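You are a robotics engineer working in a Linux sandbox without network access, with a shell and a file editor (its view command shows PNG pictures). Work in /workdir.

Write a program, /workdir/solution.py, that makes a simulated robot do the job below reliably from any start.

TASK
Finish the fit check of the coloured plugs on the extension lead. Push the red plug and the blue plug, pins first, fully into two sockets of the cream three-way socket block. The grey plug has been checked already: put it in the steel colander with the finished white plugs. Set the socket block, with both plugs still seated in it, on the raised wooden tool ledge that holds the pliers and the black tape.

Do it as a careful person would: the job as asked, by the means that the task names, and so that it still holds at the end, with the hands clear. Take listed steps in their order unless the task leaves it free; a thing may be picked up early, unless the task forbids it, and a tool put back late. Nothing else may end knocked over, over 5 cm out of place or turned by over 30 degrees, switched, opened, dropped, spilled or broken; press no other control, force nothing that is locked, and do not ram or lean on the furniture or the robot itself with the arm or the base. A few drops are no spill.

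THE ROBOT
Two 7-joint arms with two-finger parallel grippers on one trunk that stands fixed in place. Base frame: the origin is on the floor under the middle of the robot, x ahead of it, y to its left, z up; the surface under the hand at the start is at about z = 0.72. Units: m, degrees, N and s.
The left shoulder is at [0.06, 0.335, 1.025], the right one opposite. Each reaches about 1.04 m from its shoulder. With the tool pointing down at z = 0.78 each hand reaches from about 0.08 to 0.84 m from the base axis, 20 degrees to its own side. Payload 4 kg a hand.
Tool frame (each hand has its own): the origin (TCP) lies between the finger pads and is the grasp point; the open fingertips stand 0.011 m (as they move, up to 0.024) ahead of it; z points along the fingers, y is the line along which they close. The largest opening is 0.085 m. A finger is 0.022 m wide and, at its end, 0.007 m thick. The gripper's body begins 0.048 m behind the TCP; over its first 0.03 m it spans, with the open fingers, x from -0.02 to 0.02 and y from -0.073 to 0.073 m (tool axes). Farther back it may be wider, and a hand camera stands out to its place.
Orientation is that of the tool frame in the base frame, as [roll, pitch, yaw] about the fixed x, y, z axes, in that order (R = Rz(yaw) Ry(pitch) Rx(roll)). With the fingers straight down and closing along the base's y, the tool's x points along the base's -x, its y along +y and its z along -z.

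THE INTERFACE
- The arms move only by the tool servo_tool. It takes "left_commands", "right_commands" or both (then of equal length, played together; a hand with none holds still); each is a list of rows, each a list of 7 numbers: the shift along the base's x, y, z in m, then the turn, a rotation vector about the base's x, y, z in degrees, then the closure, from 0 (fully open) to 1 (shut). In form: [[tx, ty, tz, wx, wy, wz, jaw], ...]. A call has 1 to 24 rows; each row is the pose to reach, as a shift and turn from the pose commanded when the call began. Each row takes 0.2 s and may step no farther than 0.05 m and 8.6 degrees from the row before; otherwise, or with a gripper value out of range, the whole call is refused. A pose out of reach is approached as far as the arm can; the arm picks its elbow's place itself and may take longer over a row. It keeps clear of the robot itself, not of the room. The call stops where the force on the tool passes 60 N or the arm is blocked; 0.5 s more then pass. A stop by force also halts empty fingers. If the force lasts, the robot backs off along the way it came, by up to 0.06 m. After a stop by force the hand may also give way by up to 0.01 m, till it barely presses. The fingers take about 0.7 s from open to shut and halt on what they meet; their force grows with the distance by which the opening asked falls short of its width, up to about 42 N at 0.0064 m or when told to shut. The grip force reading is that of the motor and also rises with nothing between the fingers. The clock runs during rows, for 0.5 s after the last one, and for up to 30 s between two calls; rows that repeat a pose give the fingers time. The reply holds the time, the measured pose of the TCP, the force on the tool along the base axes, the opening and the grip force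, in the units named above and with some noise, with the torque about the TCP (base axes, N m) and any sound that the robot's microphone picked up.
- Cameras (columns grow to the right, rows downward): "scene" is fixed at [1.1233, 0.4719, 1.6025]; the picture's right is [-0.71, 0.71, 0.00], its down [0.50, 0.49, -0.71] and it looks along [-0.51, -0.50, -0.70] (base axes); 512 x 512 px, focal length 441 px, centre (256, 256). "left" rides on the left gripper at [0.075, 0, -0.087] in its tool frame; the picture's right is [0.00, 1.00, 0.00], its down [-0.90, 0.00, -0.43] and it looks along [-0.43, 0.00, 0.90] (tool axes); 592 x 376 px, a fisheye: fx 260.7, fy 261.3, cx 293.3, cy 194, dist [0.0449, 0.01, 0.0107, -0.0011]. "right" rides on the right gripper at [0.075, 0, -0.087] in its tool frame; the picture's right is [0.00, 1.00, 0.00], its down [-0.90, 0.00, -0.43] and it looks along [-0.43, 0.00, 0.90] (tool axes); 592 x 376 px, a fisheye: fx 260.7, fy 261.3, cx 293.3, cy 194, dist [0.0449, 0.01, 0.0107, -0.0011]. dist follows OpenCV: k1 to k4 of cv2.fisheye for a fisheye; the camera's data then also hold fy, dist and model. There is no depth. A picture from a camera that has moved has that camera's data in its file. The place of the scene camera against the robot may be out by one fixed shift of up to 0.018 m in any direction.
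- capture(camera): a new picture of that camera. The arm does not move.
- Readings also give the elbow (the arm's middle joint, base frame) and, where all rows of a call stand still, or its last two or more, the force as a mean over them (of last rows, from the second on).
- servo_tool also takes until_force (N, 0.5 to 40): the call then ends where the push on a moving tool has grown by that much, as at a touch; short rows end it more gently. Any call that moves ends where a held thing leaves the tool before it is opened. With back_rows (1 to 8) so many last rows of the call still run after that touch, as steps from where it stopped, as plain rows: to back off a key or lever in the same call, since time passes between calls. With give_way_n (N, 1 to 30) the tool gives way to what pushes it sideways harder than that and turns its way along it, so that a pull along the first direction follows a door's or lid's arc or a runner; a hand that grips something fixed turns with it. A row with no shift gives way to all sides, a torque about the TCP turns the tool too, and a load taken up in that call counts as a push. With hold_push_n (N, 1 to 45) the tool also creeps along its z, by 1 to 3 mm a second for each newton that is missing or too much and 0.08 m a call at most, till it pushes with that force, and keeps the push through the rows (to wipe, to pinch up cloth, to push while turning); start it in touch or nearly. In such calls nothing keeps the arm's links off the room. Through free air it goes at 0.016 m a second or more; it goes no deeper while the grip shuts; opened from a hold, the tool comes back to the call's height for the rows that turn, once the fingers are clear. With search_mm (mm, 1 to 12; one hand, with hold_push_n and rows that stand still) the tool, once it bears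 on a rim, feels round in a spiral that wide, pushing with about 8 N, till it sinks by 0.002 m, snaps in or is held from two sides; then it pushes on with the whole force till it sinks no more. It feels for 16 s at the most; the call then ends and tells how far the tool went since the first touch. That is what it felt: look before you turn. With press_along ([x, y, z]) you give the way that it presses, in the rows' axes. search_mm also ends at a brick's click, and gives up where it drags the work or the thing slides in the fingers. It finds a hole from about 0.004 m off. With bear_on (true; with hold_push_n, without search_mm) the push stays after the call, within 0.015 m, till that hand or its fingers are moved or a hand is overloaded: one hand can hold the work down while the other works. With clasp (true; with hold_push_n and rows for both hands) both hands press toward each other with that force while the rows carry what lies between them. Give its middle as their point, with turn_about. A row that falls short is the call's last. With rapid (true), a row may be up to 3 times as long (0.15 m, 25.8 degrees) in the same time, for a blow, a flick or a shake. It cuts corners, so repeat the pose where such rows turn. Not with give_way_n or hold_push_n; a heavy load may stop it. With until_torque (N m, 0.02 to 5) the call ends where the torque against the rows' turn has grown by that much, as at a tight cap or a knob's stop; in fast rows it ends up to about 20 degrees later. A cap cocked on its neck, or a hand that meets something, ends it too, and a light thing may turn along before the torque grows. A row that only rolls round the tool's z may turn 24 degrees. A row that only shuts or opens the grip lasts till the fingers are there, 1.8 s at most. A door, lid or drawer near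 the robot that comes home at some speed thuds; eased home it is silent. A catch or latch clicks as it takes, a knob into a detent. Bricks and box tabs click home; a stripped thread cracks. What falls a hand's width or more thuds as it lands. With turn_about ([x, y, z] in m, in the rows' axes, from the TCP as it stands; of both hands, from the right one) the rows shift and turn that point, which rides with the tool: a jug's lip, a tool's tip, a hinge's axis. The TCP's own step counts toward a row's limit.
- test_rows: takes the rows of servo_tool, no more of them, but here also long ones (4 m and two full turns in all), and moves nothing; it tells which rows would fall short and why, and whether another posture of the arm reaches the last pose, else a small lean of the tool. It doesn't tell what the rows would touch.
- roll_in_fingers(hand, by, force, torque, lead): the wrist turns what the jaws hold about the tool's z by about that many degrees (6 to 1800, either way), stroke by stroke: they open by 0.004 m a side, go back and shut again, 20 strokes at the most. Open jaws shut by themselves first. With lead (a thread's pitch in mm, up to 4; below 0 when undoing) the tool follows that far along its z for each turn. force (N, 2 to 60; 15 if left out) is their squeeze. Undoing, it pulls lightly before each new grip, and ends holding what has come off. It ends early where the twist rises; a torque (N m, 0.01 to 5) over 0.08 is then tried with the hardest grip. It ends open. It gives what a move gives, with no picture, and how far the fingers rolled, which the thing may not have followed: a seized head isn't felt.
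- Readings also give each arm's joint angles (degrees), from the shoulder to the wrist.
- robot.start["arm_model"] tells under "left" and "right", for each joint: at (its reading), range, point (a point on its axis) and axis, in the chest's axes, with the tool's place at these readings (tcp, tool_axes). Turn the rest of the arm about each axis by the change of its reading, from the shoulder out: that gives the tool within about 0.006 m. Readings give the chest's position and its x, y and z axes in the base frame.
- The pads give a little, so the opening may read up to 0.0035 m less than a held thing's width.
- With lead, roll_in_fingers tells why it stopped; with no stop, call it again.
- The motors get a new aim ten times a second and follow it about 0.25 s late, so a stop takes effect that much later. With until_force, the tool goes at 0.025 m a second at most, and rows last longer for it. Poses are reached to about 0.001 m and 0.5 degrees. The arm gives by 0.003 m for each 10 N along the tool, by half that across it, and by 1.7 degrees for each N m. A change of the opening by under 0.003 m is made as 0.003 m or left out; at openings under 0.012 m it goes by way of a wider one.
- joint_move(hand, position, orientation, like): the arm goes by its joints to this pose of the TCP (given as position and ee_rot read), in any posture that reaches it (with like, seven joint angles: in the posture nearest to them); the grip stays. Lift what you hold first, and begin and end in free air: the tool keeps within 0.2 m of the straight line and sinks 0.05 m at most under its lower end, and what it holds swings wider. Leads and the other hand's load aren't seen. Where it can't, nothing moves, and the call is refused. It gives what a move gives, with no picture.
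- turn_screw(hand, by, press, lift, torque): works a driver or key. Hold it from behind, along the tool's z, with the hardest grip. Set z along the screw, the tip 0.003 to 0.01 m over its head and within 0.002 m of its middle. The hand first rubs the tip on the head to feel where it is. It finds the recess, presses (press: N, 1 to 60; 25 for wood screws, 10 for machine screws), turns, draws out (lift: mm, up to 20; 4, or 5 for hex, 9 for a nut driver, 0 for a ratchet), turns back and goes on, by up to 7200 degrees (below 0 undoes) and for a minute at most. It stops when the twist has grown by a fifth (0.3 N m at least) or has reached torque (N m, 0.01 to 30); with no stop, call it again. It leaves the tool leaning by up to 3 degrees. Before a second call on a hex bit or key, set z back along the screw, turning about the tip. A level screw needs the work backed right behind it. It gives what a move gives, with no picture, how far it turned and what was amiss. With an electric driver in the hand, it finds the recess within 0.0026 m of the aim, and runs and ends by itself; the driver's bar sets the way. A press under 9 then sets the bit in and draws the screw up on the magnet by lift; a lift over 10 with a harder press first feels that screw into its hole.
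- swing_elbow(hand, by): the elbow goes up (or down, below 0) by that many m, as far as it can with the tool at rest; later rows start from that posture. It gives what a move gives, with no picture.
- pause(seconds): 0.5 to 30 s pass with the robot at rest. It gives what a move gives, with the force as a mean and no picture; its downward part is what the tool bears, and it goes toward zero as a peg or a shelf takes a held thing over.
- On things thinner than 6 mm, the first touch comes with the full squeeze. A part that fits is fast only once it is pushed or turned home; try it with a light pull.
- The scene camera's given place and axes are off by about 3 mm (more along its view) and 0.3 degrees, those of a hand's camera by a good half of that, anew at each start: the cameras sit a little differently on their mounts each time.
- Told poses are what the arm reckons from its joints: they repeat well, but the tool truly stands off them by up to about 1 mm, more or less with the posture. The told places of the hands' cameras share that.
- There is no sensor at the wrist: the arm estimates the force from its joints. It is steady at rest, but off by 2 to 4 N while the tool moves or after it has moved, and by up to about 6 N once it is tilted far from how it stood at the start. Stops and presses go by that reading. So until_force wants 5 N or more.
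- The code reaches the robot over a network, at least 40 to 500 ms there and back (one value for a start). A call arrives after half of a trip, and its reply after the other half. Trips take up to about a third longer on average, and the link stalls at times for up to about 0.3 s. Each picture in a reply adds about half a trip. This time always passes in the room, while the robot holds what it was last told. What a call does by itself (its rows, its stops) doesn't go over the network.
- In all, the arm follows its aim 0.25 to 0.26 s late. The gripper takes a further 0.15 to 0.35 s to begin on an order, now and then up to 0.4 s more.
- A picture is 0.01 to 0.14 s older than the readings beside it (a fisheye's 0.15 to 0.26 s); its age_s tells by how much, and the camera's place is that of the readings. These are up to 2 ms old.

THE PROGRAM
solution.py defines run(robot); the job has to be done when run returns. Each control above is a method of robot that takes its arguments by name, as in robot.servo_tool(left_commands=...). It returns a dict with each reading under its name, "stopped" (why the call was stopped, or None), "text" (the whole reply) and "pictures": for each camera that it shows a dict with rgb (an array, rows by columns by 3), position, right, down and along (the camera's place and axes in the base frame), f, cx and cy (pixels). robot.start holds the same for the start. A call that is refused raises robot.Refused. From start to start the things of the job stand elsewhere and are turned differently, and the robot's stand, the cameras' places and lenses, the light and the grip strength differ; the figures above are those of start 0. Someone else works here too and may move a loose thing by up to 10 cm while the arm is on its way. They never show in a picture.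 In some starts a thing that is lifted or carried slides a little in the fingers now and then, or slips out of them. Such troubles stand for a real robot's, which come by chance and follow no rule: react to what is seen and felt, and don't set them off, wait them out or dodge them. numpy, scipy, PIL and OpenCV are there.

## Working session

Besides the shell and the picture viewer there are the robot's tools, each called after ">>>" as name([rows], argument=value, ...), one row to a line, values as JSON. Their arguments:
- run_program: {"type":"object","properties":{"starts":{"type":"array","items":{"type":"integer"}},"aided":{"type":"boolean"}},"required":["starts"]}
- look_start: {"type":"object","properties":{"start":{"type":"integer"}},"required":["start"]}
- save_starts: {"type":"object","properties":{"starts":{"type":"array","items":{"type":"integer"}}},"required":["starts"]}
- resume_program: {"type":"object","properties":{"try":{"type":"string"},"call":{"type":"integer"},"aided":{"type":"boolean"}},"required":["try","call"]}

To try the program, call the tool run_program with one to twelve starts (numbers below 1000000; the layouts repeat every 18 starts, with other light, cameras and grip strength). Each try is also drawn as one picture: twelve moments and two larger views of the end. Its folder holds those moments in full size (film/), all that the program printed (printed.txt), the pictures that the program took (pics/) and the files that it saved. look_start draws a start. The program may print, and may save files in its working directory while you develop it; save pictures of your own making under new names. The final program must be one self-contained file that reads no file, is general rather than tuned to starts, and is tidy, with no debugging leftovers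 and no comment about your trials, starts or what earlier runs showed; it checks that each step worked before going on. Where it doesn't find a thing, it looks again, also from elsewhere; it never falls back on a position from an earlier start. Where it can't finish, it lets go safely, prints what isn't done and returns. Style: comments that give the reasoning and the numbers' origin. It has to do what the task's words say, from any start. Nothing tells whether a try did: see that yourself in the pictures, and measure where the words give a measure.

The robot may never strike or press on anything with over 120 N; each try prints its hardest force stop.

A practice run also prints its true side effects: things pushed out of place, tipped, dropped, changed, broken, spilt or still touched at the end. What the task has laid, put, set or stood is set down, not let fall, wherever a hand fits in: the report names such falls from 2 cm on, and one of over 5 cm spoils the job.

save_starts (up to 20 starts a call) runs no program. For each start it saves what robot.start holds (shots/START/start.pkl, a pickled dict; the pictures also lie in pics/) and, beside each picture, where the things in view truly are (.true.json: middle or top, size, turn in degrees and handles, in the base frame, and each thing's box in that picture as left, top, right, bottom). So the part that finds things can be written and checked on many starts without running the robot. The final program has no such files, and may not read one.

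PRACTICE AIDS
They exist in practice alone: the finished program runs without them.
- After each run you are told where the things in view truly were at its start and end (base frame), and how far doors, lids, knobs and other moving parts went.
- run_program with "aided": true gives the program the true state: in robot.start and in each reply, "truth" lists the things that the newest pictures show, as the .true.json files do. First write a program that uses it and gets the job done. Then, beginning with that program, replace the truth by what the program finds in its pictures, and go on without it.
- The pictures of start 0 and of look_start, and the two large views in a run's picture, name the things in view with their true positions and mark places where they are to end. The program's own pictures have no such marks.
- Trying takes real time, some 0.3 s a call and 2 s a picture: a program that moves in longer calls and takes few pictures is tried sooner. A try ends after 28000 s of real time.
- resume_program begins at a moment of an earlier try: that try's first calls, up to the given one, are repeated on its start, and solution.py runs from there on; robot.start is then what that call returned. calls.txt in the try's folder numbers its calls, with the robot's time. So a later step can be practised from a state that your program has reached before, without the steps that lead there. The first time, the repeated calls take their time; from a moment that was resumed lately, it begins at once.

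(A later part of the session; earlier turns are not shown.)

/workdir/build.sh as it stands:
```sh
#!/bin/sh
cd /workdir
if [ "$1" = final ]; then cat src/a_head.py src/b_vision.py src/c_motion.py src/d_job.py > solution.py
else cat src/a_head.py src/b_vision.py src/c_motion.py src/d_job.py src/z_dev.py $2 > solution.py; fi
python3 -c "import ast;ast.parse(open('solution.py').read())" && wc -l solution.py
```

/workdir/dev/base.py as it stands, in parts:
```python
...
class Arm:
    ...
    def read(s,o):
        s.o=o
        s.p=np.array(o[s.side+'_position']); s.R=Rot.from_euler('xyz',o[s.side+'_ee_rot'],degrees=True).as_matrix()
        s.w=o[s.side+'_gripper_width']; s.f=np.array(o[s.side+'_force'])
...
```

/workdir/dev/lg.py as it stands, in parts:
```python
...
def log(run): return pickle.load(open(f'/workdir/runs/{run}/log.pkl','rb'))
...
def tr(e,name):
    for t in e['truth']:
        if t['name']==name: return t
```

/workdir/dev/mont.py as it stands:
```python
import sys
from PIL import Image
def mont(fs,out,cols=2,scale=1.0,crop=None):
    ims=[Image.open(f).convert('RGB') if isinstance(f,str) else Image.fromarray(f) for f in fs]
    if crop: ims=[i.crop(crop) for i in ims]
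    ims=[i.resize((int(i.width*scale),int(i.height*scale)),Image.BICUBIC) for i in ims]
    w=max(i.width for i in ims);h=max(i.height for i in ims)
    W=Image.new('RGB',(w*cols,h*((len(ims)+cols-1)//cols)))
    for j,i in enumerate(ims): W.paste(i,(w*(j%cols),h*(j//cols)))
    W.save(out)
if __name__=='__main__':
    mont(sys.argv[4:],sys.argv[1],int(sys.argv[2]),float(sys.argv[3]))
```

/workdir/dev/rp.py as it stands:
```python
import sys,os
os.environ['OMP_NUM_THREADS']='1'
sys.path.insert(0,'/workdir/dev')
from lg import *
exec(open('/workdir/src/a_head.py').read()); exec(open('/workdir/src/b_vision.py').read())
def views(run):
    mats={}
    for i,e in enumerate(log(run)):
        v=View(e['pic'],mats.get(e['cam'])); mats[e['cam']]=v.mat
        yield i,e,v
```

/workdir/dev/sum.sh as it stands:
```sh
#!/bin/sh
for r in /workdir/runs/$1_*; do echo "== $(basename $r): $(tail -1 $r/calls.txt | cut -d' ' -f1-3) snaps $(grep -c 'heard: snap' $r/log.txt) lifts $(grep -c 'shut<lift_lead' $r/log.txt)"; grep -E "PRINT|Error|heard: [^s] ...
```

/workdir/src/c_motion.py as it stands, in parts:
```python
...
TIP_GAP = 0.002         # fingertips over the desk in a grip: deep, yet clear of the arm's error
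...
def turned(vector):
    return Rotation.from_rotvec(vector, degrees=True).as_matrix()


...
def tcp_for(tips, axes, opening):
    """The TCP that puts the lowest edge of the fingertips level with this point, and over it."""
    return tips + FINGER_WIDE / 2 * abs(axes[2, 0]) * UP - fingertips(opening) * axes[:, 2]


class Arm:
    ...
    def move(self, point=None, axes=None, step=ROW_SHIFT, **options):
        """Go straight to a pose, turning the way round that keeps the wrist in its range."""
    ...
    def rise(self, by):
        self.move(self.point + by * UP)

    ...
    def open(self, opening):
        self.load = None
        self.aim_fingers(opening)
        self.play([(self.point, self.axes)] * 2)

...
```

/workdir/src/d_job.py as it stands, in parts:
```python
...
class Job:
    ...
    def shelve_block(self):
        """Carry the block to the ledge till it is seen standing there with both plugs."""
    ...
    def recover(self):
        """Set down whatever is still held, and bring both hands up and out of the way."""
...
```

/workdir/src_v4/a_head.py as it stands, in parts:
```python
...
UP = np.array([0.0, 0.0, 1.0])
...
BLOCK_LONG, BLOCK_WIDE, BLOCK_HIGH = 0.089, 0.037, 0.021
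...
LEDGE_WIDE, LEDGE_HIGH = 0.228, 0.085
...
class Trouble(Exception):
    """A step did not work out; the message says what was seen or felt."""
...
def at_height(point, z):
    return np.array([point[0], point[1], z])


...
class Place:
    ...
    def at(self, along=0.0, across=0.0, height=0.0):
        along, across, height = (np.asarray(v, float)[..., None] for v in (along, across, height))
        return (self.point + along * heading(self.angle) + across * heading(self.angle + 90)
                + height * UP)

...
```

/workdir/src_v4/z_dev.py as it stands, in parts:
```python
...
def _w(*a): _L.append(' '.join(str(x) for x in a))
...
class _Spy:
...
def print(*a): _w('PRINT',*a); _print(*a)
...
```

>>> run_program(starts=[953871,694905,987608,113051,590178,917152,326623,61448,18539,189723,799888,709836], aided=true)

```text
start 953871: the program ran to its end; ended at 254 s after 126 calls; force stops 0; side effects: none; picture: runs/031_start953871/film.png
truly, at the start (base frame, m): red plug middle [0.5, 0.075, 0.727], turned -90.0 degrees; three-way socket block middle [0.463, -0.11, 0.73], turned -178.0 degrees; blue plug middle [0.5, -0.025, 0.727], turned -90.0 degrees; grey plug middle [0.55, -0.25, 0.727], turned -90.0 degrees; steel colander middle [0.775, -0.144, 0.763], turned -117.0 degrees; tool ledge top [0.6, 0.325, 0.805], turned -90.0 degrees; pliers handle middle [0.597, 0.294, 0.81], turned to 0.0 degrees (shut 0.0, open 36.0); steel pliers middle [0.602, 0.282, 0.809], turned -90.0 degrees; insulating tape roll middle [0.664, 0.321, 0.814], turned -70.0 degrees; glass cup middle [0.716, 0.289, 0.839], turned -90.0 degrees; extension cord middle [0.464, 0.123, 0.678]; black screwdriver middle [0.616, 0.37, 0.814], turned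 95.0 degrees; plug cover middle [0.683, 0.12, 0.731], turned 48.0 degrees; green plug middle [0.53, -0.4, 0.727], turned -90.0 degrees; lead plug middle [0.683, 0.12, 0.724], turned 48.0 degrees; white plug middle [0.737, 0.12, 0.761], turned 172.0 degrees
truly, at the end (base frame, m): red plug middle [0.504, 0.29, 0.836], turned -1.0 degrees; three-way socket block middle [0.505, 0.318, 0.816], turned -1.0 degrees; blue plug middle [0.505, 0.346, 0.836], turned -1.0 degrees; grey plug middle [0.761, -0.145, 0.744], turned -95.0 degrees; steel colander middle [0.775, -0.144, 0.763], turned -117.0 degrees; tool ledge top [0.6, 0.325, 0.805], turned -90.0 degrees; black screwdriver middle [0.616, 0.37, 0.814], turned 95.0 degrees; pliers handle middle [0.597, 0.294, 0.81], turned to 0.0 degrees (shut 0.0, open 36.0); steel pliers middle [0.602, 0.282, 0.809], turned -90.0 degrees; insulating tape roll middle [0.664, 0.321, 0.814], turned -70.0 degrees; green plug middle [0.53, -0.4, 0.727], turned -90.0 degrees; glass cup middle [0.716, 0.289, 0.839], turned -90.0 degrees; orange tester screwdriver middle [0.66, -0.434, 0.726], turned 0.0 degrees; extension cord middle [0.465, 0.153, 0.689]
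truly, parts that move: pliers handle turns from 0 (shut) to 36 (open) degrees: 0 at the start, 0 to 0 on the way, 0 at the end; right box flap turns from 0 (shut) to 212 (open) degrees: 212 at the start, 212 to 212 on the way, 212 at the end; left box flap turns from 0 (shut) to 204 (open) degrees: 204 at the start, 204 to 204 on the way, 204 at the end
all done

start 694905: the program ran to its end; ended at 273 s after 143 calls; force stops 0; side effects: none; picture: runs/031_start694905/film.png
truly, at the start (base frame, m): red plug middle [0.5, 0.075, 0.727], turned -90.0 degrees; three-way socket block middle [0.463, -0.11, 0.73], turned -178.0 degrees; blue plug middle [0.5, -0.025, 0.727], turned -90.0 degrees; grey plug middle [0.55, -0.25, 0.727], turned -90.0 degrees; steel colander middle [0.775, -0.144, 0.763], turned -117.0 degrees; tool ledge top [0.6, 0.325, 0.805], turned -90.0 degrees; green plug middle [0.53, -0.4, 0.727], turned -90.0 degrees; pliers handle middle [0.597, 0.294, 0.81], turned to 0.0 degrees (shut 0.0, open 36.0); steel pliers middle [0.602, 0.282, 0.809], turned -90.0 degrees; insulating tape roll middle [0.664, 0.321, 0.814], turned -70.0 degrees; extension cord middle [0.464, 0.123, 0.678]; glass cup middle [0.716, 0.289, 0.839], turned -90.0 degrees; black screwdriver middle [0.616, 0.37, 0.814], turned 95.0 degrees; orange tester screwdriver middle [0.66, -0.434, 0.726], turned 0.0 degrees; plug cover middle [0.683, 0.12, 0.731], turned 48.0 degrees; white plug middle [0.747, -0.2, 0.737], turned 85.0 degrees
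truly, at the end (base frame, m): red plug middle [0.508, 0.292, 0.839], turned 2.0 degrees; three-way socket block middle [0.508, 0.319, 0.818], turned 2.0 degrees; blue plug middle [0.506, 0.348, 0.837], turned 2.0 degrees; grey plug middle [0.763, -0.144, 0.744], turned -97.0 degrees; steel colander middle [0.775, -0.144, 0.763], turned -117.0 degrees; tool ledge top [0.6, 0.325, 0.805], turned -90.0 degrees; black screwdriver middle [0.616, 0.37, 0.814], turned 95.0 degrees; pliers handle middle [0.597, 0.294, 0.81], turned to 0.0 degrees (shut 0.0, open 36.0); steel pliers middle [0.602, 0.282, 0.809], turned -90.0 degrees; insulating tape roll middle [0.664, 0.321, 0.814], turned -70.0 degrees; green plug middle [0.53, -0.4, 0.727], turned -90.0 degrees; glass cup middle [0.716, 0.289, 0.839], turned -90.0 degrees; orange tester screwdriver middle [0.66, -0.434, 0.726], turned 0.0 degrees; extension cord middle [0.466, 0.153, 0.689]
truly, parts that move: pliers handle turns from 0 (shut) to 36 (open) degrees: 0 at the start, 0 to 0 on the way, 0 at the end; right box flap turns from 0 (shut) to 212 (open) degrees: 212 at the start, 212 to 212 on the way, 212 at the end; left box flap turns from 0 (shut) to 204 (open) degrees: 204 at the start, 204 to 204 on the way, 204 at the end
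trying to set the socket block on the ledge: a held thing slipped out near the left hand
all done

start 987608: the program ran to its end; ended at 283 s after 137 calls; force stops 0; side effects: none; picture: runs/031_start987608/film.png
truly, at the start (base frame, m): red plug middle [0.55, 0.075, 0.727], turned -90.0 degrees; three-way socket block middle [0.594, 0.026, 0.73], turned -92.0 degrees; blue plug middle [0.55, -0.025, 0.727], turned -90.0 degrees; grey plug middle [0.6, -0.25, 0.727], turned -90.0 degrees; steel colander middle [0.825, -0.144, 0.763], turned -117.0 degrees; tool ledge top [0.65, 0.325, 0.805], turned -90.0 degrees; pliers handle middle [0.647, 0.294, 0.81], turned to 0.0 degrees (shut 0.0, open 36.0); steel pliers middle [0.652, 0.282, 0.809], turned -90.0 degrees; black screwdriver middle [0.666, 0.37, 0.814], turned 95.0 degrees; insulating tape roll middle [0.714, 0.321, 0.814], turned -70.0 degrees; glass cup middle [0.766, 0.289, 0.839], turned -90.0 degrees; extension cord middle [0.538, 0.096, 0.698]; plug cover middle [0.733, 0.12, 0.731], turned 48.0 degrees
truly, at the end (base frame, m): red plug middle [0.556, 0.295, 0.836], turned 0.0 degrees; three-way socket block middle [0.556, 0.323, 0.815], turned 0.0 degrees; blue plug middle [0.555, 0.351, 0.836], turned 0.0 degrees; grey plug middle [0.811, -0.147, 0.742], turned -95.0 degrees; steel colander middle [0.825, -0.144, 0.763], turned -117.0 degrees; tool ledge top [0.65, 0.325, 0.805], turned -90.0 degrees; pliers handle middle [0.647, 0.294, 0.81], turned to 0.0 degrees (shut 0.0, open 36.0); black screwdriver middle [0.666, 0.37, 0.814], turned 95.0 degrees; steel pliers middle [0.652, 0.282, 0.809], turned -90.0 degrees; green plug middle [0.58, -0.4, 0.727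], turned -90.0 degrees; insulating tape roll middle [0.714, 0.321, 0.814], turned -70.0 degrees; glass cup middle [0.766, 0.289, 0.839], turned -90.0 degrees; orange tester screwdriver middle [0.71, -0.434, 0.726], turned 0.0 degrees; extension cord middle [0.55, 0.143, 0.727]
truly, parts that move: pliers handle turns from 0 (shut) to 36 (open) degrees: 0 at the start, 0 to 0 on the way, 0 at the end; right box flap turns from 0 (shut) to 212 (open) degrees: 212 at the start, 212 to 212 on the way, 212 at the end; left box flap turns from 0 (shut) to 204 (open) degrees: 204 at the start, 204 to 204 on the way, 204 at the end
all done

start 113051: the program ran to its end; ended at 255 s after 125 calls; force stops 0; side effects: none; picture: runs/031_start113051/film.png
truly, at the start (base frame, m): red plug middle [0.55, 0.075, 0.727], turned -90.0 degrees; three-way socket block middle [0.496, -0.104, 0.73], turned 51.0 degrees; blue plug middle [0.55, -0.025, 0.727], turned -90.0 degrees; grey plug middle [0.6, -0.25, 0.727], turned -90.0 degrees; steel colander middle [0.825, -0.144, 0.763], turned -117.0 degrees; tool ledge top [0.65, 0.325, 0.805], turned -90.0 degrees; pliers handle middle [0.647, 0.294, 0.81], turned to 0.0 degrees (shut 0.0, open 36.0); steel pliers middle [0.652, 0.282, 0.809], turned -90.0 degrees; insulating tape roll middle [0.714, 0.321, 0.814], turned -70.0 degrees; green plug middle [0.58, -0.4, 0.727], turned -90.0 degrees; glass cup middle [0.766, 0.289, 0.839], turned -90.0 degrees; black screwdriver middle [0.666, 0.37, 0.814], turned 95.0 degrees; extension cord middle [0.518, 0.1, 0.689]; plug cover middle [0.733, 0.12, 0.731], turned 48.0 degrees; lead plug middle [0.733, 0.12, 0.724], turned 48.0 degrees; white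 plug middle [0.787, 0.12, 0.761], turned 172.0 degrees
truly, at the end (base frame, m): red plug middle [0.556, 0.299, 0.836], turned 180.0 degrees; three-way socket block middle [0.556, 0.327, 0.815], turned 0.0 degrees; blue plug middle [0.557, 0.355, 0.836], turned 180.0 degrees; grey plug middle [0.809, -0.147, 0.744], turned -92.0 degrees; steel colander middle [0.825, -0.144, 0.763], turned -117.0 degrees; tool ledge top [0.65, 0.325, 0.805], turned -90.0 degrees; pliers handle middle [0.647, 0.294, 0.81], turned to 0.0 degrees (shut 0.0, open 36.0); black screwdriver middle [0.666, 0.37, 0.814], turned 95.0 degrees; steel pliers middle [0.652, 0.282, 0.809], turned -90.0 degrees; green plug middle [0.58, -0.4, 0.727], turned -90.0 degrees; insulating tape roll middle [0.714, 0.321, 0.814], turned -70.0 degrees; glass cup middle [0.766, 0.289, 0.839], turned -90.0 degrees; orange tester screwdriver middle [0.71, -0.434, 0.726], turned 0.0 degrees; extension cord middle [0.525, 0.151, 0.7]
truly, parts that move: pliers handle turns from 0 (shut) to 36 (open) degrees: 0 at the start, 0 to 0 on the way, 0 at the end; right box flap turns from 0 (shut) to 212 (open) degrees: 212 at the start, 212 to 212 on the way, 212 at the end; left box flap turns from 0 (shut) to 204 (open) degrees: 204 at the start, 204 to 204 on the way, 204 at the end
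all done

start 590178: the program ran to its end; ended at 225 s after 125 calls; force stops 0; side effects: none; picture: runs/031_start590178/film.png
truly, at the start (base frame, m): red plug middle [0.5, 0.075, 0.727], turned -90.0 degrees; three-way socket block middle [0.469, -0.117, 0.73], turned 127.0 degrees; blue plug middle [0.5, -0.025, 0.727], turned -90.0 degrees; grey plug middle [0.55, -0.25, 0.727], turned -90.0 degrees; steel colander middle [0.775, -0.144, 0.763], turned -117.0 degrees; tool ledge top [0.6, 0.325, 0.805], turned -90.0 degrees; pliers handle middle [0.597, 0.294, 0.81], turned to 0.0 degrees (shut 0.0, open 36.0); steel pliers middle [0.602, 0.282, 0.809], turned -90.0 degrees; insulating tape roll middle [0.664, 0.321, 0.814], turned -70.0 degrees; black screwdriver middle [0.616, 0.37, 0.814], turned 95.0 degrees; glass cup middle [0.716, 0.289, 0.839], turned -90.0 degrees; plug cover middle [0.683, 0.12, 0.731], turned 48.0 degrees; extension cord middle [0.465, 0.136, 0.674]; lead plug middle [0.683, 0.12, 0.724], turned 48.0 degrees; white plug middle [0.737, 0.12, 0.761], turned 172.0 degrees; left box flap middle [0.797, 0.199, 0.79], turned to 204.0 degrees (shut 0.0, open 204.0)
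truly, at the end (base frame, m): red plug middle [0.51, 0.293, 0.836], turned 2.0 degrees; three-way socket block middle [0.509, 0.321, 0.815], turned 2.0 degrees; blue plug middle [0.508, 0.349, 0.836], turned 2.0 degrees; grey plug middle [0.763, -0.148, 0.743], turned -93.0 degrees; steel colander middle [0.775, -0.144, 0.763], turned -117.0 degrees; tool ledge top [0.6, 0.325, 0.805], turned -90.0 degrees; black screwdriver middle [0.616, 0.37, 0.814], turned 95.0 degrees; pliers handle middle [0.597, 0.294, 0.81], turned to 0.0 degrees (shut 0.0, open 36.0); steel pliers middle [0.602, 0.282, 0.809], turned -90.0 degrees; insulating tape roll middle [0.664, 0.321, 0.814], turned -70.0 degrees; green plug middle [0.53, -0.4, 0.727], turned -90.0 degrees; glass cup middle [0.716, 0.289, 0.839], turned -90.0 degrees; orange tester screwdriver middle [0.66, -0.434, 0.726], turned 0.0 degrees; extension cord middle [0.467, 0.169, 0.686]
truly, parts that move: pliers handle turns from 0 (shut) to 36 (open) degrees: 0 at the start, 0 to 0 on the way, 0 at the end; left box flap turns from 0 (shut) to 204 (open) degrees: 204 at the start, 204 to 204 on the way, 204 at the end; right box flap turns from 0 (shut) to 212 (open) degrees: 212 at the start, 212 to 212 on the way, 212 at the end
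all done

start 917152: the program ran to its end; ended at 231 s after 125 calls; force stops 0; side effects: none; picture: runs/031_start917152/film.png
truly, at the start (base frame, m): red plug middle [0.45, -0.025, 0.727], turned -90.0 degrees; three-way socket block middle [0.429, -0.209, 0.73], turned 34.0 degrees; blue plug middle [0.45, -0.125, 0.727], turned -90.0 degrees; grey plug middle [0.5, -0.35, 0.727], turned -90.0 degrees; steel colander middle [0.725, -0.244, 0.763], turned -117.0 degrees; tool ledge top [0.55, 0.225, 0.805], turned -90.0 degrees; pliers handle middle [0.547, 0.194, 0.81], turned to 0.0 degrees (shut 0.0, open 36.0); steel pliers middle [0.552, 0.182, 0.809], turned -90.0 degrees; insulating tape roll middle [0.614, 0.221, 0.814], turned -70.0 degrees; glass cup middle [0.666, 0.189, 0.839], turned -90.0 degrees; black screwdriver middle [0.566, 0.27, 0.814], turned 95.0 degrees; green plug middle [0.48, -0.5, 0.727], turned -90.0 degrees; extension cord middle [0.422, -0.007, 0.692]; white plug middle [0.697, -0.3, 0.737], turned 85.0 degrees; plug cover middle [0.633, 0.02, 0.731], turned 48.0 degrees; orange tester screwdriver middle [0.61, -0.534, 0.726], turned 0.0 degrees
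truly, at the end (base frame, m): red plug middle [0.459, 0.196, 0.836], turned -180.0 degrees; three-way socket block middle [0.458, 0.224, 0.815], turned 0.0 degrees; blue plug middle [0.459, 0.252, 0.836], turned -180.0 degrees; grey plug middle [0.709, -0.246, 0.741], turned -95.0 degrees; steel colander middle [0.725, -0.244, 0.763], turned -117.0 degrees; tool ledge top [0.55, 0.225, 0.805], turned -90.0 degrees; black screwdriver middle [0.566, 0.27, 0.814], turned 95.0 degrees; green plug middle [0.48, -0.5, 0.727], turned -90.0 degrees; pliers handle middle [0.547, 0.194, 0.81], turned to 0.0 degrees (shut 0.0, open 36.0); insulating tape roll middle [0.614, 0.221, 0.814], turned -70.0 degrees; steel pliers middle [0.552, 0.182, 0.809], turned -90.0 degrees; orange tester screwdriver middle [0.61, -0.534, 0.726], turned 0.0 degrees; glass cup middle [0.666, 0.189, 0.839], turned -90.0 degrees; white plug middle [0.697, -0.3, 0.737], turned 85.0 degrees; white plug middle [0.678, -0.259, 0.732], turned -151.0 degrees; white plug middle [0.672, -0.221, 0.74], turned 161.0 degrees
truly, parts that move: pliers handle turns from 0 (shut) to 36 (open) degrees: 0 at the start, 0 to 0 on the way, 0 at the end; right box flap turns from 0 (shut) to 212 (open) degrees: 212 at the start, 212 to 212 on the way, 212 at the end; left box flap turns from 0 (shut) to 204 (open) degrees: 204 at the start, 204 to 204 on the way, 204 at the end
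all done

start 326623: the program ran to its end; ended at 243 s after 126 calls; force stops 0; side effects: none; picture: runs/031_start326623/film.png
truly, at the start (base frame, m): red plug middle [0.45, 0.025, 0.727], turned -90.0 degrees; three-way socket block middle [0.522, -0.196, 0.73], turned -167.0 degrees; blue plug middle [0.45, -0.075, 0.727], turned -90.0 degrees; grey plug middle [0.5, -0.3, 0.727], turned -90.0 degrees; steel colander middle [0.725, -0.194, 0.763], turned -117.0 degrees; tool ledge top [0.55, 0.275, 0.805], turned -90.0 degrees; steel pliers middle [0.552, 0.232, 0.809], turned -90.0 degrees; pliers handle middle [0.547, 0.244, 0.81], turned to 0.0 degrees (shut 0.0, open 36.0); glass cup middle [0.666, 0.239, 0.839], turned -90.0 degrees; insulating tape roll middle [0.614, 0.271, 0.814], turned -70.0 degrees; black screwdriver middle [0.566, 0.32, 0.814], turned 95.0 degrees; white plug middle [0.687, 0.07, 0.761], turned 172.0 degrees; plug cover middle [0.633, 0.07, 0.731], turned 48.0 degrees; left box flap middle [0.747, 0.149, 0.79], turned to 204.0 degrees (shut 0.0, open 204.0); lead plug middle [0.633, 0.07, 0.724], turned 48.0 degrees; white plug middle [0.709, 0.098, 0.746], turned 135.0 degrees
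truly, at the end (base frame, m): red plug middle [0.455, 0.248, 0.836], turned 0.0 degrees; three-way socket block middle [0.455, 0.276, 0.815], turned 0.0 degrees; blue plug middle [0.454, 0.304, 0.836], turned 0.0 degrees; grey plug middle [0.711, -0.195, 0.744], turned -94.0 degrees; steel colander middle [0.725, -0.194, 0.763], turned -117.0 degrees; tool ledge top [0.55, 0.275, 0.805], turned -90.0 degrees; black screwdriver middle [0.566, 0.32, 0.814], turned 95.0 degrees; pliers handle middle [0.547, 0.244, 0.81], turned to 0.0 degrees (shut 0.0, open 36.0); green plug middle [0.48, -0.45, 0.727], turned -90.0 degrees; steel pliers middle [0.552, 0.232, 0.809], turned -90.0 degrees; insulating tape roll middle [0.614, 0.271, 0.814], turned -70.0 degrees; glass cup middle [0.666, 0.239, 0.839], turned -90.0 degrees; orange tester screwdriver middle [0.61, -0.484, 0.726], turned 0.0 degrees; extension cord middle [0.409, 0.111, 0.687]; white plug middle [0.697, -0.25, 0.737], turned 85.0 degrees
truly, parts that move: pliers handle turns from 0 (shut) to 36 (open) degrees: 0 at the start, 0 to 0 on the way, 0 at the end; left box flap turns from 0 (shut) to 204 (open) degrees: 204 at the start, 204 to 204 on the way, 204 at the end; right box flap turns from 0 (shut) to 212 (open) degrees: 212 at the start, 212 to 212 on the way, 212 at the end
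all done

start 61448: the program ran to its end; ended at 246 s after 127 calls; force stops 0; side effects: none; picture: runs/031_start61448/film.png
truly, at the start (base frame, m): red plug middle [0.55, 0.025, 0.727], turned -90.0 degrees; three-way socket block middle [0.583, -0.186, 0.73], turned 169.0 degrees; blue plug middle [0.55, -0.075, 0.727], turned -90.0 degrees; grey plug middle [0.6, -0.3, 0.727], turned -90.0 degrees; steel colander middle [0.825, -0.194, 0.763], turned -117.0 degrees; tool ledge top [0.65, 0.275, 0.805], turned -90.0 degrees; pliers handle middle [0.647, 0.244, 0.81], turned to 0.0 degrees (shut 0.0, open 36.0); steel pliers middle [0.652, 0.232, 0.809], turned -90.0 degrees; insulating tape roll middle [0.714, 0.271, 0.814], turned -70.0 degrees; black screwdriver middle [0.666, 0.32, 0.814], turned 95.0 degrees; extension cord middle [0.516, 0.09, 0.674]; glass cup middle [0.766, 0.239, 0.839], turned -90.0 degrees
truly, at the end (base frame, m): red plug middle [0.555, 0.247, 0.836], turned -1.0 degrees; three-way socket block middle [0.556, 0.275, 0.815], turned -1.0 degrees; blue plug middle [0.555, 0.303, 0.836], turned -1.0 degrees; grey plug middle [0.806, -0.191, 0.738], turned -93.0 degrees; steel colander middle [0.825, -0.194, 0.763], turned -117.0 degrees; tool ledge top [0.65, 0.275, 0.805], turned -90.0 degrees; black screwdriver middle [0.666, 0.32, 0.814], turned 95.0 degrees; green plug middle [0.58, -0.45, 0.727], turned -90.0 degrees; pliers handle middle [0.647, 0.244, 0.81], turned to 0.0 degrees (shut 0.0, open 36.0); steel pliers middle [0.652, 0.232, 0.809], turned -90.0 degrees; insulating tape roll middle [0.714, 0.271, 0.814], turned -70.0 degrees; orange tester screwdriver middle [0.71, -0.484,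 0.726], turned 0.0 degrees; glass cup middle [0.766, 0.239, 0.839], turned -90.0 degrees; extension cord middle [0.509, 0.122, 0.685]
truly, parts that move: pliers handle turns from 0 (shut) to 36 (open) degrees: 0 at the start, 0 to 0 on the way, 0 at the end; right box flap turns from 0 (shut) to 212 (open) degrees: 212 at the start, 212 to 212 on the way, 212 at the end; left box flap turns from 0 (shut) to 204 (open) degrees: 204 at the start, 204 to 204 on the way, 204 at the end
all done

start 18539: the program ran to its end; ended at 245 s after 129 calls; force stops 0; side effects: none; picture: runs/031_start18539/film.png
truly, at the start (base frame, m): red plug middle [0.55, 0.025, 0.727], turned -90.0 degrees; three-way socket block middle [0.605, -0.192, 0.73], turned -180.0 degrees; blue plug middle [0.55, -0.075, 0.727], turned -90.0 degrees; grey plug middle [0.6, -0.3, 0.727], turned -90.0 degrees; steel colander middle [0.825, -0.194, 0.763], turned -117.0 degrees; tool ledge top [0.65, 0.275, 0.805], turned -90.0 degrees; pliers handle middle [0.647, 0.244, 0.81], turned to 0.0 degrees (shut 0.0, open 36.0); steel pliers middle [0.652, 0.232, 0.809], turned -90.0 degrees; black screwdriver middle [0.666, 0.32, 0.814], turned 95.0 degrees; insulating tape roll middle [0.714, 0.271, 0.814], turned -70.0 degrees; extension cord middle [0.517, 0.084, 0.674]; glass cup middle [0.766, 0.239, 0.839], turned -90.0 degrees
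truly, at the end (base frame, m): red plug middle [0.556, 0.25, 0.836], turned -1.0 degrees; three-way socket block middle [0.556, 0.278, 0.815], turned -1.0 degrees; blue plug middle [0.556, 0.306, 0.836], turned -1.0 degrees; grey plug middle [0.81, -0.198, 0.743], turned -94.0 degrees; steel colander middle [0.825, -0.194, 0.763], turned -117.0 degrees; tool ledge top [0.65, 0.275, 0.805], turned -90.0 degrees; black screwdriver middle [0.666, 0.32, 0.814], turned 95.0 degrees; green plug middle [0.58, -0.45, 0.727], turned -90.0 degrees; pliers handle middle [0.647, 0.244, 0.81], turned to 0.0 degrees (shut 0.0, open 36.0); steel pliers middle [0.652, 0.232, 0.809], turned -90.0 degrees; insulating tape roll middle [0.714, 0.271, 0.814], turned -70.0 degrees; orange tester screwdriver middle [0.71, -0.484, 0.726], turned 0.0 degrees; glass cup middle [0.766, 0.239, 0.839], turned -90.0 degrees; extension cord middle [0.51, 0.116, 0.686]
truly, parts that move: pliers handle turns from 0 (shut) to 36 (open) degrees: 0 at the start, 0 to 0 on the way, 0 at the end; right box flap turns from 0 (shut) to 212 (open) degrees: 212 at the start, 212 to 212 on the way, 212 at the end; left box flap turns from 0 (shut) to 204 (open) degrees: 204 at the start, 204 to 204 on the way, 204 at the end
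all done

start 189723: the program ran to its end; ended at 268 s after 124 calls; force stops 0; side effects: none; picture: runs/031_start189723/film.png
truly, at the start (base frame, m): red plug middle [0.55, 0.025, 0.727], turned -90.0 degrees; three-way socket block middle [0.588, -0.166, 0.73], turned -9.0 degrees; blue plug middle [0.55, -0.075, 0.727], turned -90.0 degrees; grey plug middle [0.6, -0.3, 0.727], turned -90.0 degrees; steel colander middle [0.825, -0.194, 0.763], turned -117.0 degrees; tool ledge top [0.65, 0.275, 0.805], turned -90.0 degrees; pliers handle middle [0.647, 0.244, 0.81], turned to 0.0 degrees (shut 0.0, open 36.0); steel pliers middle [0.652, 0.232, 0.809], turned -90.0 degrees; insulating tape roll middle [0.714, 0.271, 0.814], turned -70.0 degrees; black screwdriver middle [0.666, 0.32, 0.814], turned 95.0 degrees; glass cup middle [0.766, 0.239, 0.839], turned -90.0 degrees; plug cover middle [0.733, 0.07, 0.731], turned 48.0 degrees; extension cord middle [0.502, 0.01, 0.677]; lead plug middle [0.733, 0.07, 0.724], turned 48.0 degrees; green plug middle [0.58, -0.45, 0.727], turned -90.0 degrees; white plug middle [0.787, 0.07, 0.761], turned 172.0 degrees
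truly, at the end (base frame, m): red plug middle [0.559, 0.249, 0.836], turned -179.0 degrees; three-way socket block middle [0.558, 0.277, 0.815], turned 1.0 degrees; blue plug middle [0.557, 0.305, 0.836], turned -179.0 degrees; grey plug middle [0.808, -0.193, 0.741], turned -92.0 degrees; steel colander middle [0.825, -0.194, 0.763], turned -117.0 degrees; tool ledge top [0.65, 0.275, 0.805], turned -90.0 degrees; black screwdriver middle [0.666, 0.32, 0.814], turned 95.0 degrees; green plug middle [0.58, -0.45, 0.727], turned -90.0 degrees; pliers handle middle [0.647, 0.244, 0.81], turned to 0.0 degrees (shut 0.0, open 36.0); steel pliers middle [0.652, 0.232, 0.809], turned -90.0 degrees; insulating tape roll middle [0.714, 0.271, 0.814], turned -70.0 degrees; orange tester screwdriver middle [0.71, -0.484, 0.726], turned 0.0 degrees; glass cup middle [0.766, 0.239, 0.839], turned -90.0 degrees
truly, parts that move: pliers handle turns from 0 (shut) to 36 (open) degrees: 0 at the start, 0 to 0 on the way, 0 at the end; right box flap turns from 0 (shut) to 212 (open) degrees: 212 at the start, 212 to 212 on the way, 212 at the end; left box flap turns from 0 (shut) to 204 (open) degrees: 204 at the start, 204 to 204 on the way, 204 at the end
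all done

start 799888: the program ran to its end; ended at 207 s after 122 calls; force stops 0; side effects: none; picture: runs/031_start799888/film.png
truly, at the start (base frame, m): red plug middle [0.5, 0.025, 0.727], turned -90.0 degrees; three-way socket block middle [0.546, -0.175, 0.73], turned -17.0 degrees; blue plug middle [0.5, -0.075, 0.727], turned -90.0 degrees; grey plug middle [0.55, -0.3, 0.727], turned -90.0 degrees; steel colander middle [0.775, -0.194, 0.763], turned -117.0 degrees; tool ledge top [0.6, 0.275, 0.805], turned -90.0 degrees; pliers handle middle [0.597, 0.244, 0.81], turned to 0.0 degrees (shut 0.0, open 36.0); steel pliers middle [0.602, 0.232, 0.809], turned -90.0 degrees; insulating tape roll middle [0.664, 0.271, 0.814], turned -70.0 degrees; glass cup middle [0.716, 0.239, 0.839], turned -90.0 degrees; extension cord middle [0.453, 0.007, 0.677]; black screwdriver middle [0.616, 0.32, 0.814], turned 95.0 degrees; plug cover middle [0.683, 0.07, 0.731], turned 48.0 degrees; lead plug middle [0.683, 0.07, 0.724], turned 48.0 degrees; white plug middle [0.737, 0.07, 0.761], turned 172.0 degrees; white plug middle [0.739, 0.026, 0.746], turned 1.0 degrees
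truly, at the end (base frame, m): red plug middle [0.511, 0.248, 0.836], turned -178.0 degrees; three-way socket block middle [0.509, 0.276, 0.815], turned 2.0 degrees; blue plug middle [0.508, 0.304, 0.836], turned -178.0 degrees; grey plug middle [0.761, -0.196, 0.743], turned -97.0 degrees; steel colander middle [0.775, -0.194, 0.763], turned -117.0 degrees; tool ledge top [0.6, 0.275, 0.805], turned -90.0 degrees; black screwdriver middle [0.616, 0.32, 0.814], turned 95.0 degrees; green plug middle [0.53, -0.45, 0.727], turned -90.0 degrees; pliers handle middle [0.597, 0.244, 0.81], turned to 0.0 degrees (shut 0.0, open 36.0); steel pliers middle [0.602, 0.232, 0.809], turned -90.0 degrees; insulating tape roll middle [0.664, 0.271, 0.814], turned -70.0 degrees; glass cup middle [0.716, 0.239, 0.839], turned -90.0 degrees; orange tester screwdriver middle [0.66, -0.484, 0.726], turned 0.0 degrees
truly, parts that move: pliers handle turns from 0 (shut) to 36 (open) degrees: 0 at the start, 0 to 0 on the way, 0 at the end; right box flap turns from 0 (shut) to 212 (open) degrees: 212 at the start, 212 to 212 on the way, 212 at the end; left box flap turns from 0 (shut) to 204 (open) degrees: 204 at the start, 204 to 204 on the way, 204 at the end
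all done

start 709836: the program ran to its end; ended at 248 s after 126 calls; force stops 0; side effects: none; picture: runs/031_start709836/film.png
truly, at the start (base frame, m): red plug middle [0.55, 0.025, 0.727], turned -90.0 degrees; three-way socket block middle [0.605, -0.204, 0.73], turned -150.0 degrees; blue plug middle [0.55, -0.075, 0.727], turned -90.0 degrees; grey plug middle [0.6, -0.3, 0.727], turned -90.0 degrees; steel colander middle [0.825, -0.194, 0.763], turned -117.0 degrees; tool ledge top [0.65, 0.275, 0.805], turned -90.0 degrees; pliers handle middle [0.647, 0.244, 0.81], turned to 0.0 degrees (shut 0.0, open 36.0); green plug middle [0.58, -0.45, 0.727], turned -90.0 degrees; steel pliers middle [0.652, 0.232, 0.809], turned -90.0 degrees; insulating tape roll middle [0.714, 0.271, 0.814], turned -70.0 degrees; extension cord middle [0.516, 0.072, 0.678]; black screwdriver middle [0.666, 0.32, 0.814], turned 95.0 degrees; glass cup middle [0.766, 0.239, 0.839], turned -90.0 degrees; white plug middle [0.772, -0.171, 0.74], turned 161.0 degrees
truly, at the end (base frame, m): red plug middle [0.555, 0.248, 0.836], turned -1.0 degrees; three-way socket block middle [0.556, 0.276, 0.815], turned -1.0 degrees; blue plug middle [0.556, 0.304, 0.836], turned -1.0 degrees; grey plug middle [0.805, -0.193, 0.738], turned -96.0 degrees; steel colander middle [0.825, -0.194, 0.763], turned -117.0 degrees; tool ledge top [0.65, 0.275, 0.805], turned -90.0 degrees; black screwdriver middle [0.666, 0.32, 0.814], turned 95.0 degrees; green plug middle [0.58, -0.45, 0.727], turned -90.0 degrees; pliers handle middle [0.647, 0.244, 0.81], turned to 0.0 degrees (shut 0.0, open 36.0); steel pliers middle [0.652, 0.232, 0.809], turned -90.0 degrees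; insulating tape roll middle [0.714, 0.271, 0.814], turned -70.0 degrees; orange tester screwdriver middle [0.71, -0.484, 0.726], turned 0.0 degrees; glass cup middle [0.766, 0.239, 0.839], turned -90.0 degrees; extension cord middle [0.51, 0.103, 0.687]
truly, parts that move: pliers handle turns from 0 (shut) to 36 (open) degrees: 0 at the start, 0 to 0 on the way, 0 at the end; right box flap turns from 0 (shut) to 212 (open) degrees: 212 at the start, 212 to 212 on the way, 212 at the end; left box flap turns from 0 (shut) to 204 (open) degrees: 204 at the start, 204 to 204 on the way, 204 at the end
all done
```

```bash
cd /workdir && sh dev/sum.sh 031 | grep -v "all done"; for r in runs/031_*; do echo $(basename $r) $(grep -E "shut_on<" $r/log.txt | sed -E 's/.* w ([0-9.]+).*/\1/') "|" $(grep -E "TOUCH" $r/log.txt | grep "lower<enter_socket" | sed -E 's/.*, ([0-9.]+)\] w.*/\1/') $(grep -c "= pin_to_hole" $r/log.txt); done
```

```text
== 031_start113051: 125 254.6 s snaps 2 lifts 0
== 031_start18539: 129 244.9 s snaps 2 lifts 0
== 031_start189723: 124 267.3 s snaps 2 lifts 0
== 031_start326623: 126 243.3 s snaps 2 lifts 0
== 031_start590178: 125 225.4 s snaps 2 lifts 0
== 031_start61448: 127 245.8 s snaps 2 lifts 0
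== 031_start694905: 143 272.8 s snaps 2 lifts 0
115 211.7 L carry_block<shelve_block<attempt [0.4823, -0.0212, 0.7697] w 0.026 f -0.7 [49, 50, 16, 85, -17, 47, -7] stopped in row 9 (left hand): the held thing left the 
PRINT trying to set the socket block on the ledge: a held thing slipped out near the left hand
== 031_start709836: 126 247.9 s snaps 2 lifts 0
== 031_start799888: 122 207.3 s snaps 2 lifts 0
== 031_start917152: 125 230.9 s snaps 2 lifts 0
== 031_start953871: 126 253.5 s snaps 2 lifts 0
== 031_start987608: 137 283.0 s snaps 2 lifts 1
031_start113051 0.0284 0.0151 0.0284 0.0148 0.0284 0.0371 | 0.7909 0.7858 0.7892 0.7826 2
031_start18539 0.0284 0.0148 0.0284 0.0152 0.0284 0.0368 | 0.7895 0.7846 0.789 0.7828 2
031_start189723 0.0283 0.015 0.0283 0.0147 0.0283 0.0371 | 0.7891 0.778 0.7893 0.783 2
031_start326623 0.0285 0.0154 0.0285 0.0154 0.0285 0.0368 | 0.7854 0.78 0.7863 0.7745 2
031_start590178 0.0284 0.0151 0.0284 0.0151 0.0284 0.0368 | 0.7905 0.7838 0.794 0.7898 2
031_start61448 0.0284 0.0151 0.0284 0.0151 0.0284 0.0371 | 0.7874 0.7756 0.7855 0.7743 2
031_start694905 0.0283 0.0151 0.0283 0.0151 0.0283 0.0372 0.0372 | 0.7978 0.7917 0.7998 0.7933 2
031_start709836 0.0285 0.0152 0.0285 0.0152 0.0285 0.0372 | 0.7876 0.7763 0.7899 0.7834 2
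031_start799888 0.0283 0.0151 0.0283 0.0151 0.0283 0.0367 | 0.7886 0.7773 0.7878 0.777 2
031_start917152 0.0283 0.0148 0.0283 0.0148 0.0283 0.0372 | 0.7882 0.7766 0.7885 0.7822 2
031_start953871 0.0284 0.0147 0.0288 0.0152 0.0284 0.0367 | 0.7884 0.7831 0.7866 0.7816 2
031_start987608 0.0283 0.0151 0.0283 0.0151 0.0283 0.0372 | 0.7897 0.7831 0.7903 0.7836 2
```

```bash
cd /workdir && tail -32 runs/031_start694905/log.txt | cut -c1-140; cat > /tmp/v1.py <<'E'
exec(open('/workdir/dev/rp.py').read())
from mont import mont
L=log('031_start694905'); M=log('031_start953871')
ims=[L[-2]['pic']['rgb'],L[-1]['pic']['rgb'],M[-2]['pic']['rgb'],M[-1]['pic']['rgb']]
mont(ims,'/workdir/pics/e694.png',2,1.9,crop=(100,0,500,240))
print(tr(L[-1],'three-way socket block'),tr(M[-1],'three-way socket block'))
E
python3 /tmp/v1.py
```

```text
121 228.6 L park<survey<shelve_block [0.4493, 0.4204, 1.0007] w 0.0384 f 0.2 [-15, 15, -2, 98, 1, 67, 148]
122 230.8 R travel<look_from<survey [0.5606, -0.1987, 0.9996] w 0.0391 f 0.0 
123 PIC 22 right look_from<survey<shelve_block
      = find_block Place([ 0.4803 -0.0429] 145.4 s1.48)
      = find_plug green Place([ 0.5335 -0.3979] 179.4 s0.92)
124 235.6 R park<pick<shelve_block [0.4197, -0.4797, 1.0002] w 0.0391 f -0.9 [-22, 14, 0, 99, 0, 67, 23]
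125 238.8 L travel<close_in<uncover [0.4806, -0.0439, 0.8689] w 0.0556 f 0.3 
126 239.9 L travel<close_in<uncover [0.4814, -0.0428, 0.8055] w 0.0556 f 0.3 
127 PIC 23 left close_in<uncover<pick
      = find_block Place([ 0.4806 -0.0455] 146.1 s1.87)
      = lead_on_top block []
128 242.3 L grip<pick<shelve_block [0.4813, -0.0462, 0.7699] w 0.0556 f -0.4 
129 244.1 L lower<grip<pick [0.4812, -0.0455, 0.744] w 0.0556 f 0.2 
130 245.8 L shut<shut_on<grip [0.481, -0.0455, 0.7442] w 0.0372 f 0.7 
131 246.7 L rise<carry_block<shelve_block [0.4807, -0.0453, 0.7688] w 0.0372 f -1.6 
132 250.5 L carry_block<shelve_block<attempt [0.5138, 0.1298, 0.7687] w 0.0372 f -1.4 
133 251.8 L carry_block<shelve_block<attempt [0.5138, 0.1294, 0.8545] w 0.0367 f -1.4 
134 253.2 L carry_block<shelve_block<attempt [0.51, 0.2513, 0.855] w 0.0367 f -1.3 
135 255.3 L lower<carry_block<shelve_block [0.5105, 0.2523, 0.8413] w 0.0367 f 0.9  TOUCH
136 257.2 L carry_block<shelve_block<attempt [0.5073, 0.3226, 0.8413] w 0.0367 f -0.9 
137 258.4 L lower<set_down<carry_block [0.5075, 0.3223, 0.8408] w 0.0367 f -0.4  TOUCH
138 259.9 L open<set_down<carry_block [0.5075, 0.3221, 0.8408] w 0.048 f -0.2 
139 260.9 L rise<carry_block<shelve_block [0.5071, 0.3226, 0.9025] w 0.048 f -1.2 
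140 266.5 L travel<look_from<look_from [0.5344, 0.3304, 0.9716] w 0.048 f -0.3 
141 269.3 L travel<look_from<look_from [0.5457, 0.3345, 0.9999] w 0.048 f -0.6 
142 PIC 24 left look_from<look_from<ledge_views
      T red plug [0.508, 0.292, 0.839] 2.0 3
      T three-way [0.508, 0.319, 0.818] 2.0 3
      T blue plug [0.506, 0.348, 0.837] 2.0 3
      = find_block Place([0.5066 0.3172] -87.2 s1.70)
143 272.8 L park<shelve_block<attempt [0.4495, 0.4202, 1.0005] w 0.048 f -0.4 [-16, 15, -4, 98, 1, 67, 147]
PRINT all done
{'name': 'three-way socket block', 'centre': [0.508, 0.319, 0.818], 'size': [0.037, 0.09, 0.021], 'yaw': 2.0, 'tilt': 3, 'foot_top_z': [0.805, 0.83]} {'name': 'three-way socket block', 'centre': [0.505, 0.318, 0.816], 'size': [0.037, 0.09, 0.021], 'yaw': -1.0, 'tilt': 0, 'foot_top_z': [0.805, 0.826]}
```

View /workdir/pics/e694.png

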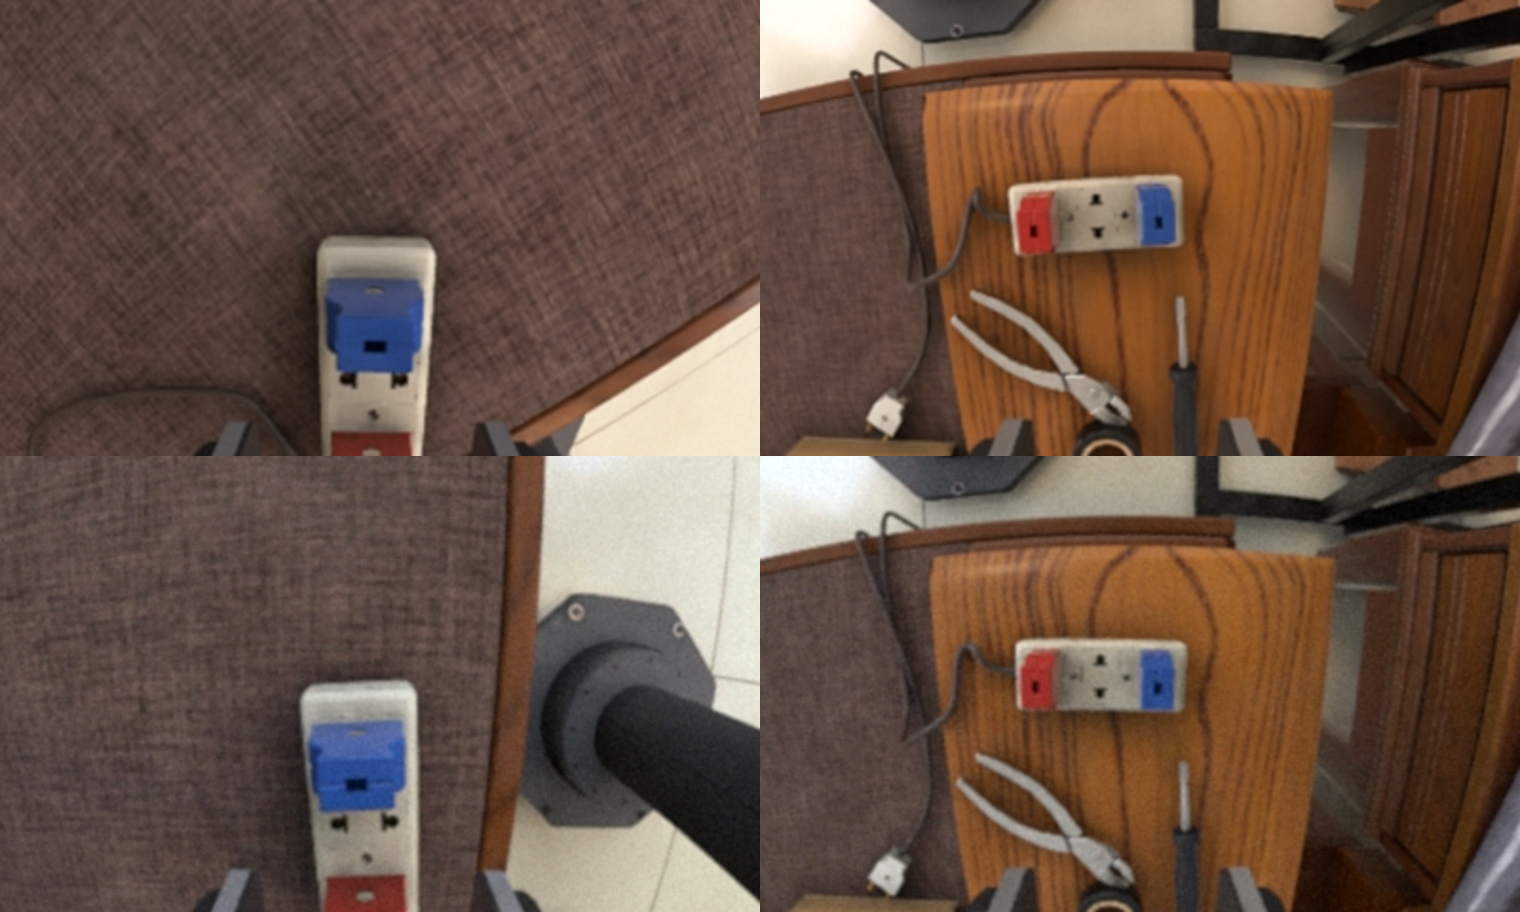

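```bash
cd /workdir && cp src/*.py src_v4/ && for r in 031_start953871 031_start917152 031_start61448; do grep -E "shut_on<grip" -B8 runs/$r/log.txt | tail -9 | grep -E "park<pick|shut" | cut -c1-100; done
cat > dev/drop.py <<'E'

def run(robot):
    # opens the fingers at chosen points of the carry, lets the job recover, and logs how the block lay
    import random
    job=Job(_Spy(robot)); job.seated=['red','blue']; job.finished={'red','blue','grey'}; job.lead_known=True
    rnd=random.Random(SEED); todo=[N]
    orig=Job.carry_block
    def state():
        return [(x['centre'],x['yaw'],x.get('tilt')) for x in robot.capture(camera='scene')['truth'] if 'three' in x['name']]
    def carry(self,lane):
        if not todo[0]: return orig(self,lane)
        todo[0]-=1; left=self.left
        axes = turned((lane.angle - 90 - self.places["block"].angle) * UP) @ left.axes
        over=lambda a,h: tcp_for(lane.at(0,a,TIP_GAP+h),axes,BLOCK_WIDE)
        beside = over(-LEDGE_WIDE / 2 - BLOCK_LONG, 0.025); end=over(-LEDGE_WIDE / 2 + 0.033, 0.025)
        left.rise(0.025); left.move(at_height(beside, left.point[2]), axes, step=0.03); left.move(beside)
        off=rnd.uniform(*RANGE)
        left.move(over(-LEDGE_WIDE/2+off,0.025))
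        left.open(0.041); left.rise(0.05)
        print('DROP',round(off,3),state())
        raise Trouble('dropped')
    Job.carry_block=carry
    try:
        job.left.open(0.055); job.recover(); bad=0
        while bad<2:
            n=todo[0]
            try: job.shelve_block(); print('DONE',state()); break
            except Trouble as t:
                if str(t)!='dropped': print(t,state())
            bad=bad+1 if n==todo[0] else 0
            job.recover()
    except Exception: _w(_tb.format_exc()); raise
    finally:
        _pk.dump(_P,open('log.pkl','wb')); open('log.txt','w').write('\n'.join(_L)+'\n')
E
echo "SEED,N,RANGE=1,8,(-0.075,-0.005)" > dev/par.py; ./build.sh dev "dev/par.py dev/drop.py"
```

```text
107 209.3 R park<pick<shelve_block [0.4202, -0.4799, 1.0] w 0.04 f -0.7 [-23, 14, 0, 99, 0, 67, 23]
113 222.9 L shut<shut_on<grip [0.464, -0.1121, 0.7453] w 0.0367 f 0.8 
107 195.8 R park<pick<shelve_block [0.4197, -0.4801, 0.9999] w 0.04 f 0.3 [-23, 14, 0, 100, 0, 67, 2
113 209.3 L shut<shut_on<grip [0.4275, -0.2105, 0.7455] w 0.0372 f 1.5 
107 201.0 R park<pick<shelve_block [0.4203, -0.4798, 0.9996] w 0.0392 f -0.6 [-23, 14, -1, 99, 0, 67
113 212.9 L shut<shut_on<grip [0.583, -0.1784, 0.7469] w 0.0371 f 0.8 
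1414 solution.py
```

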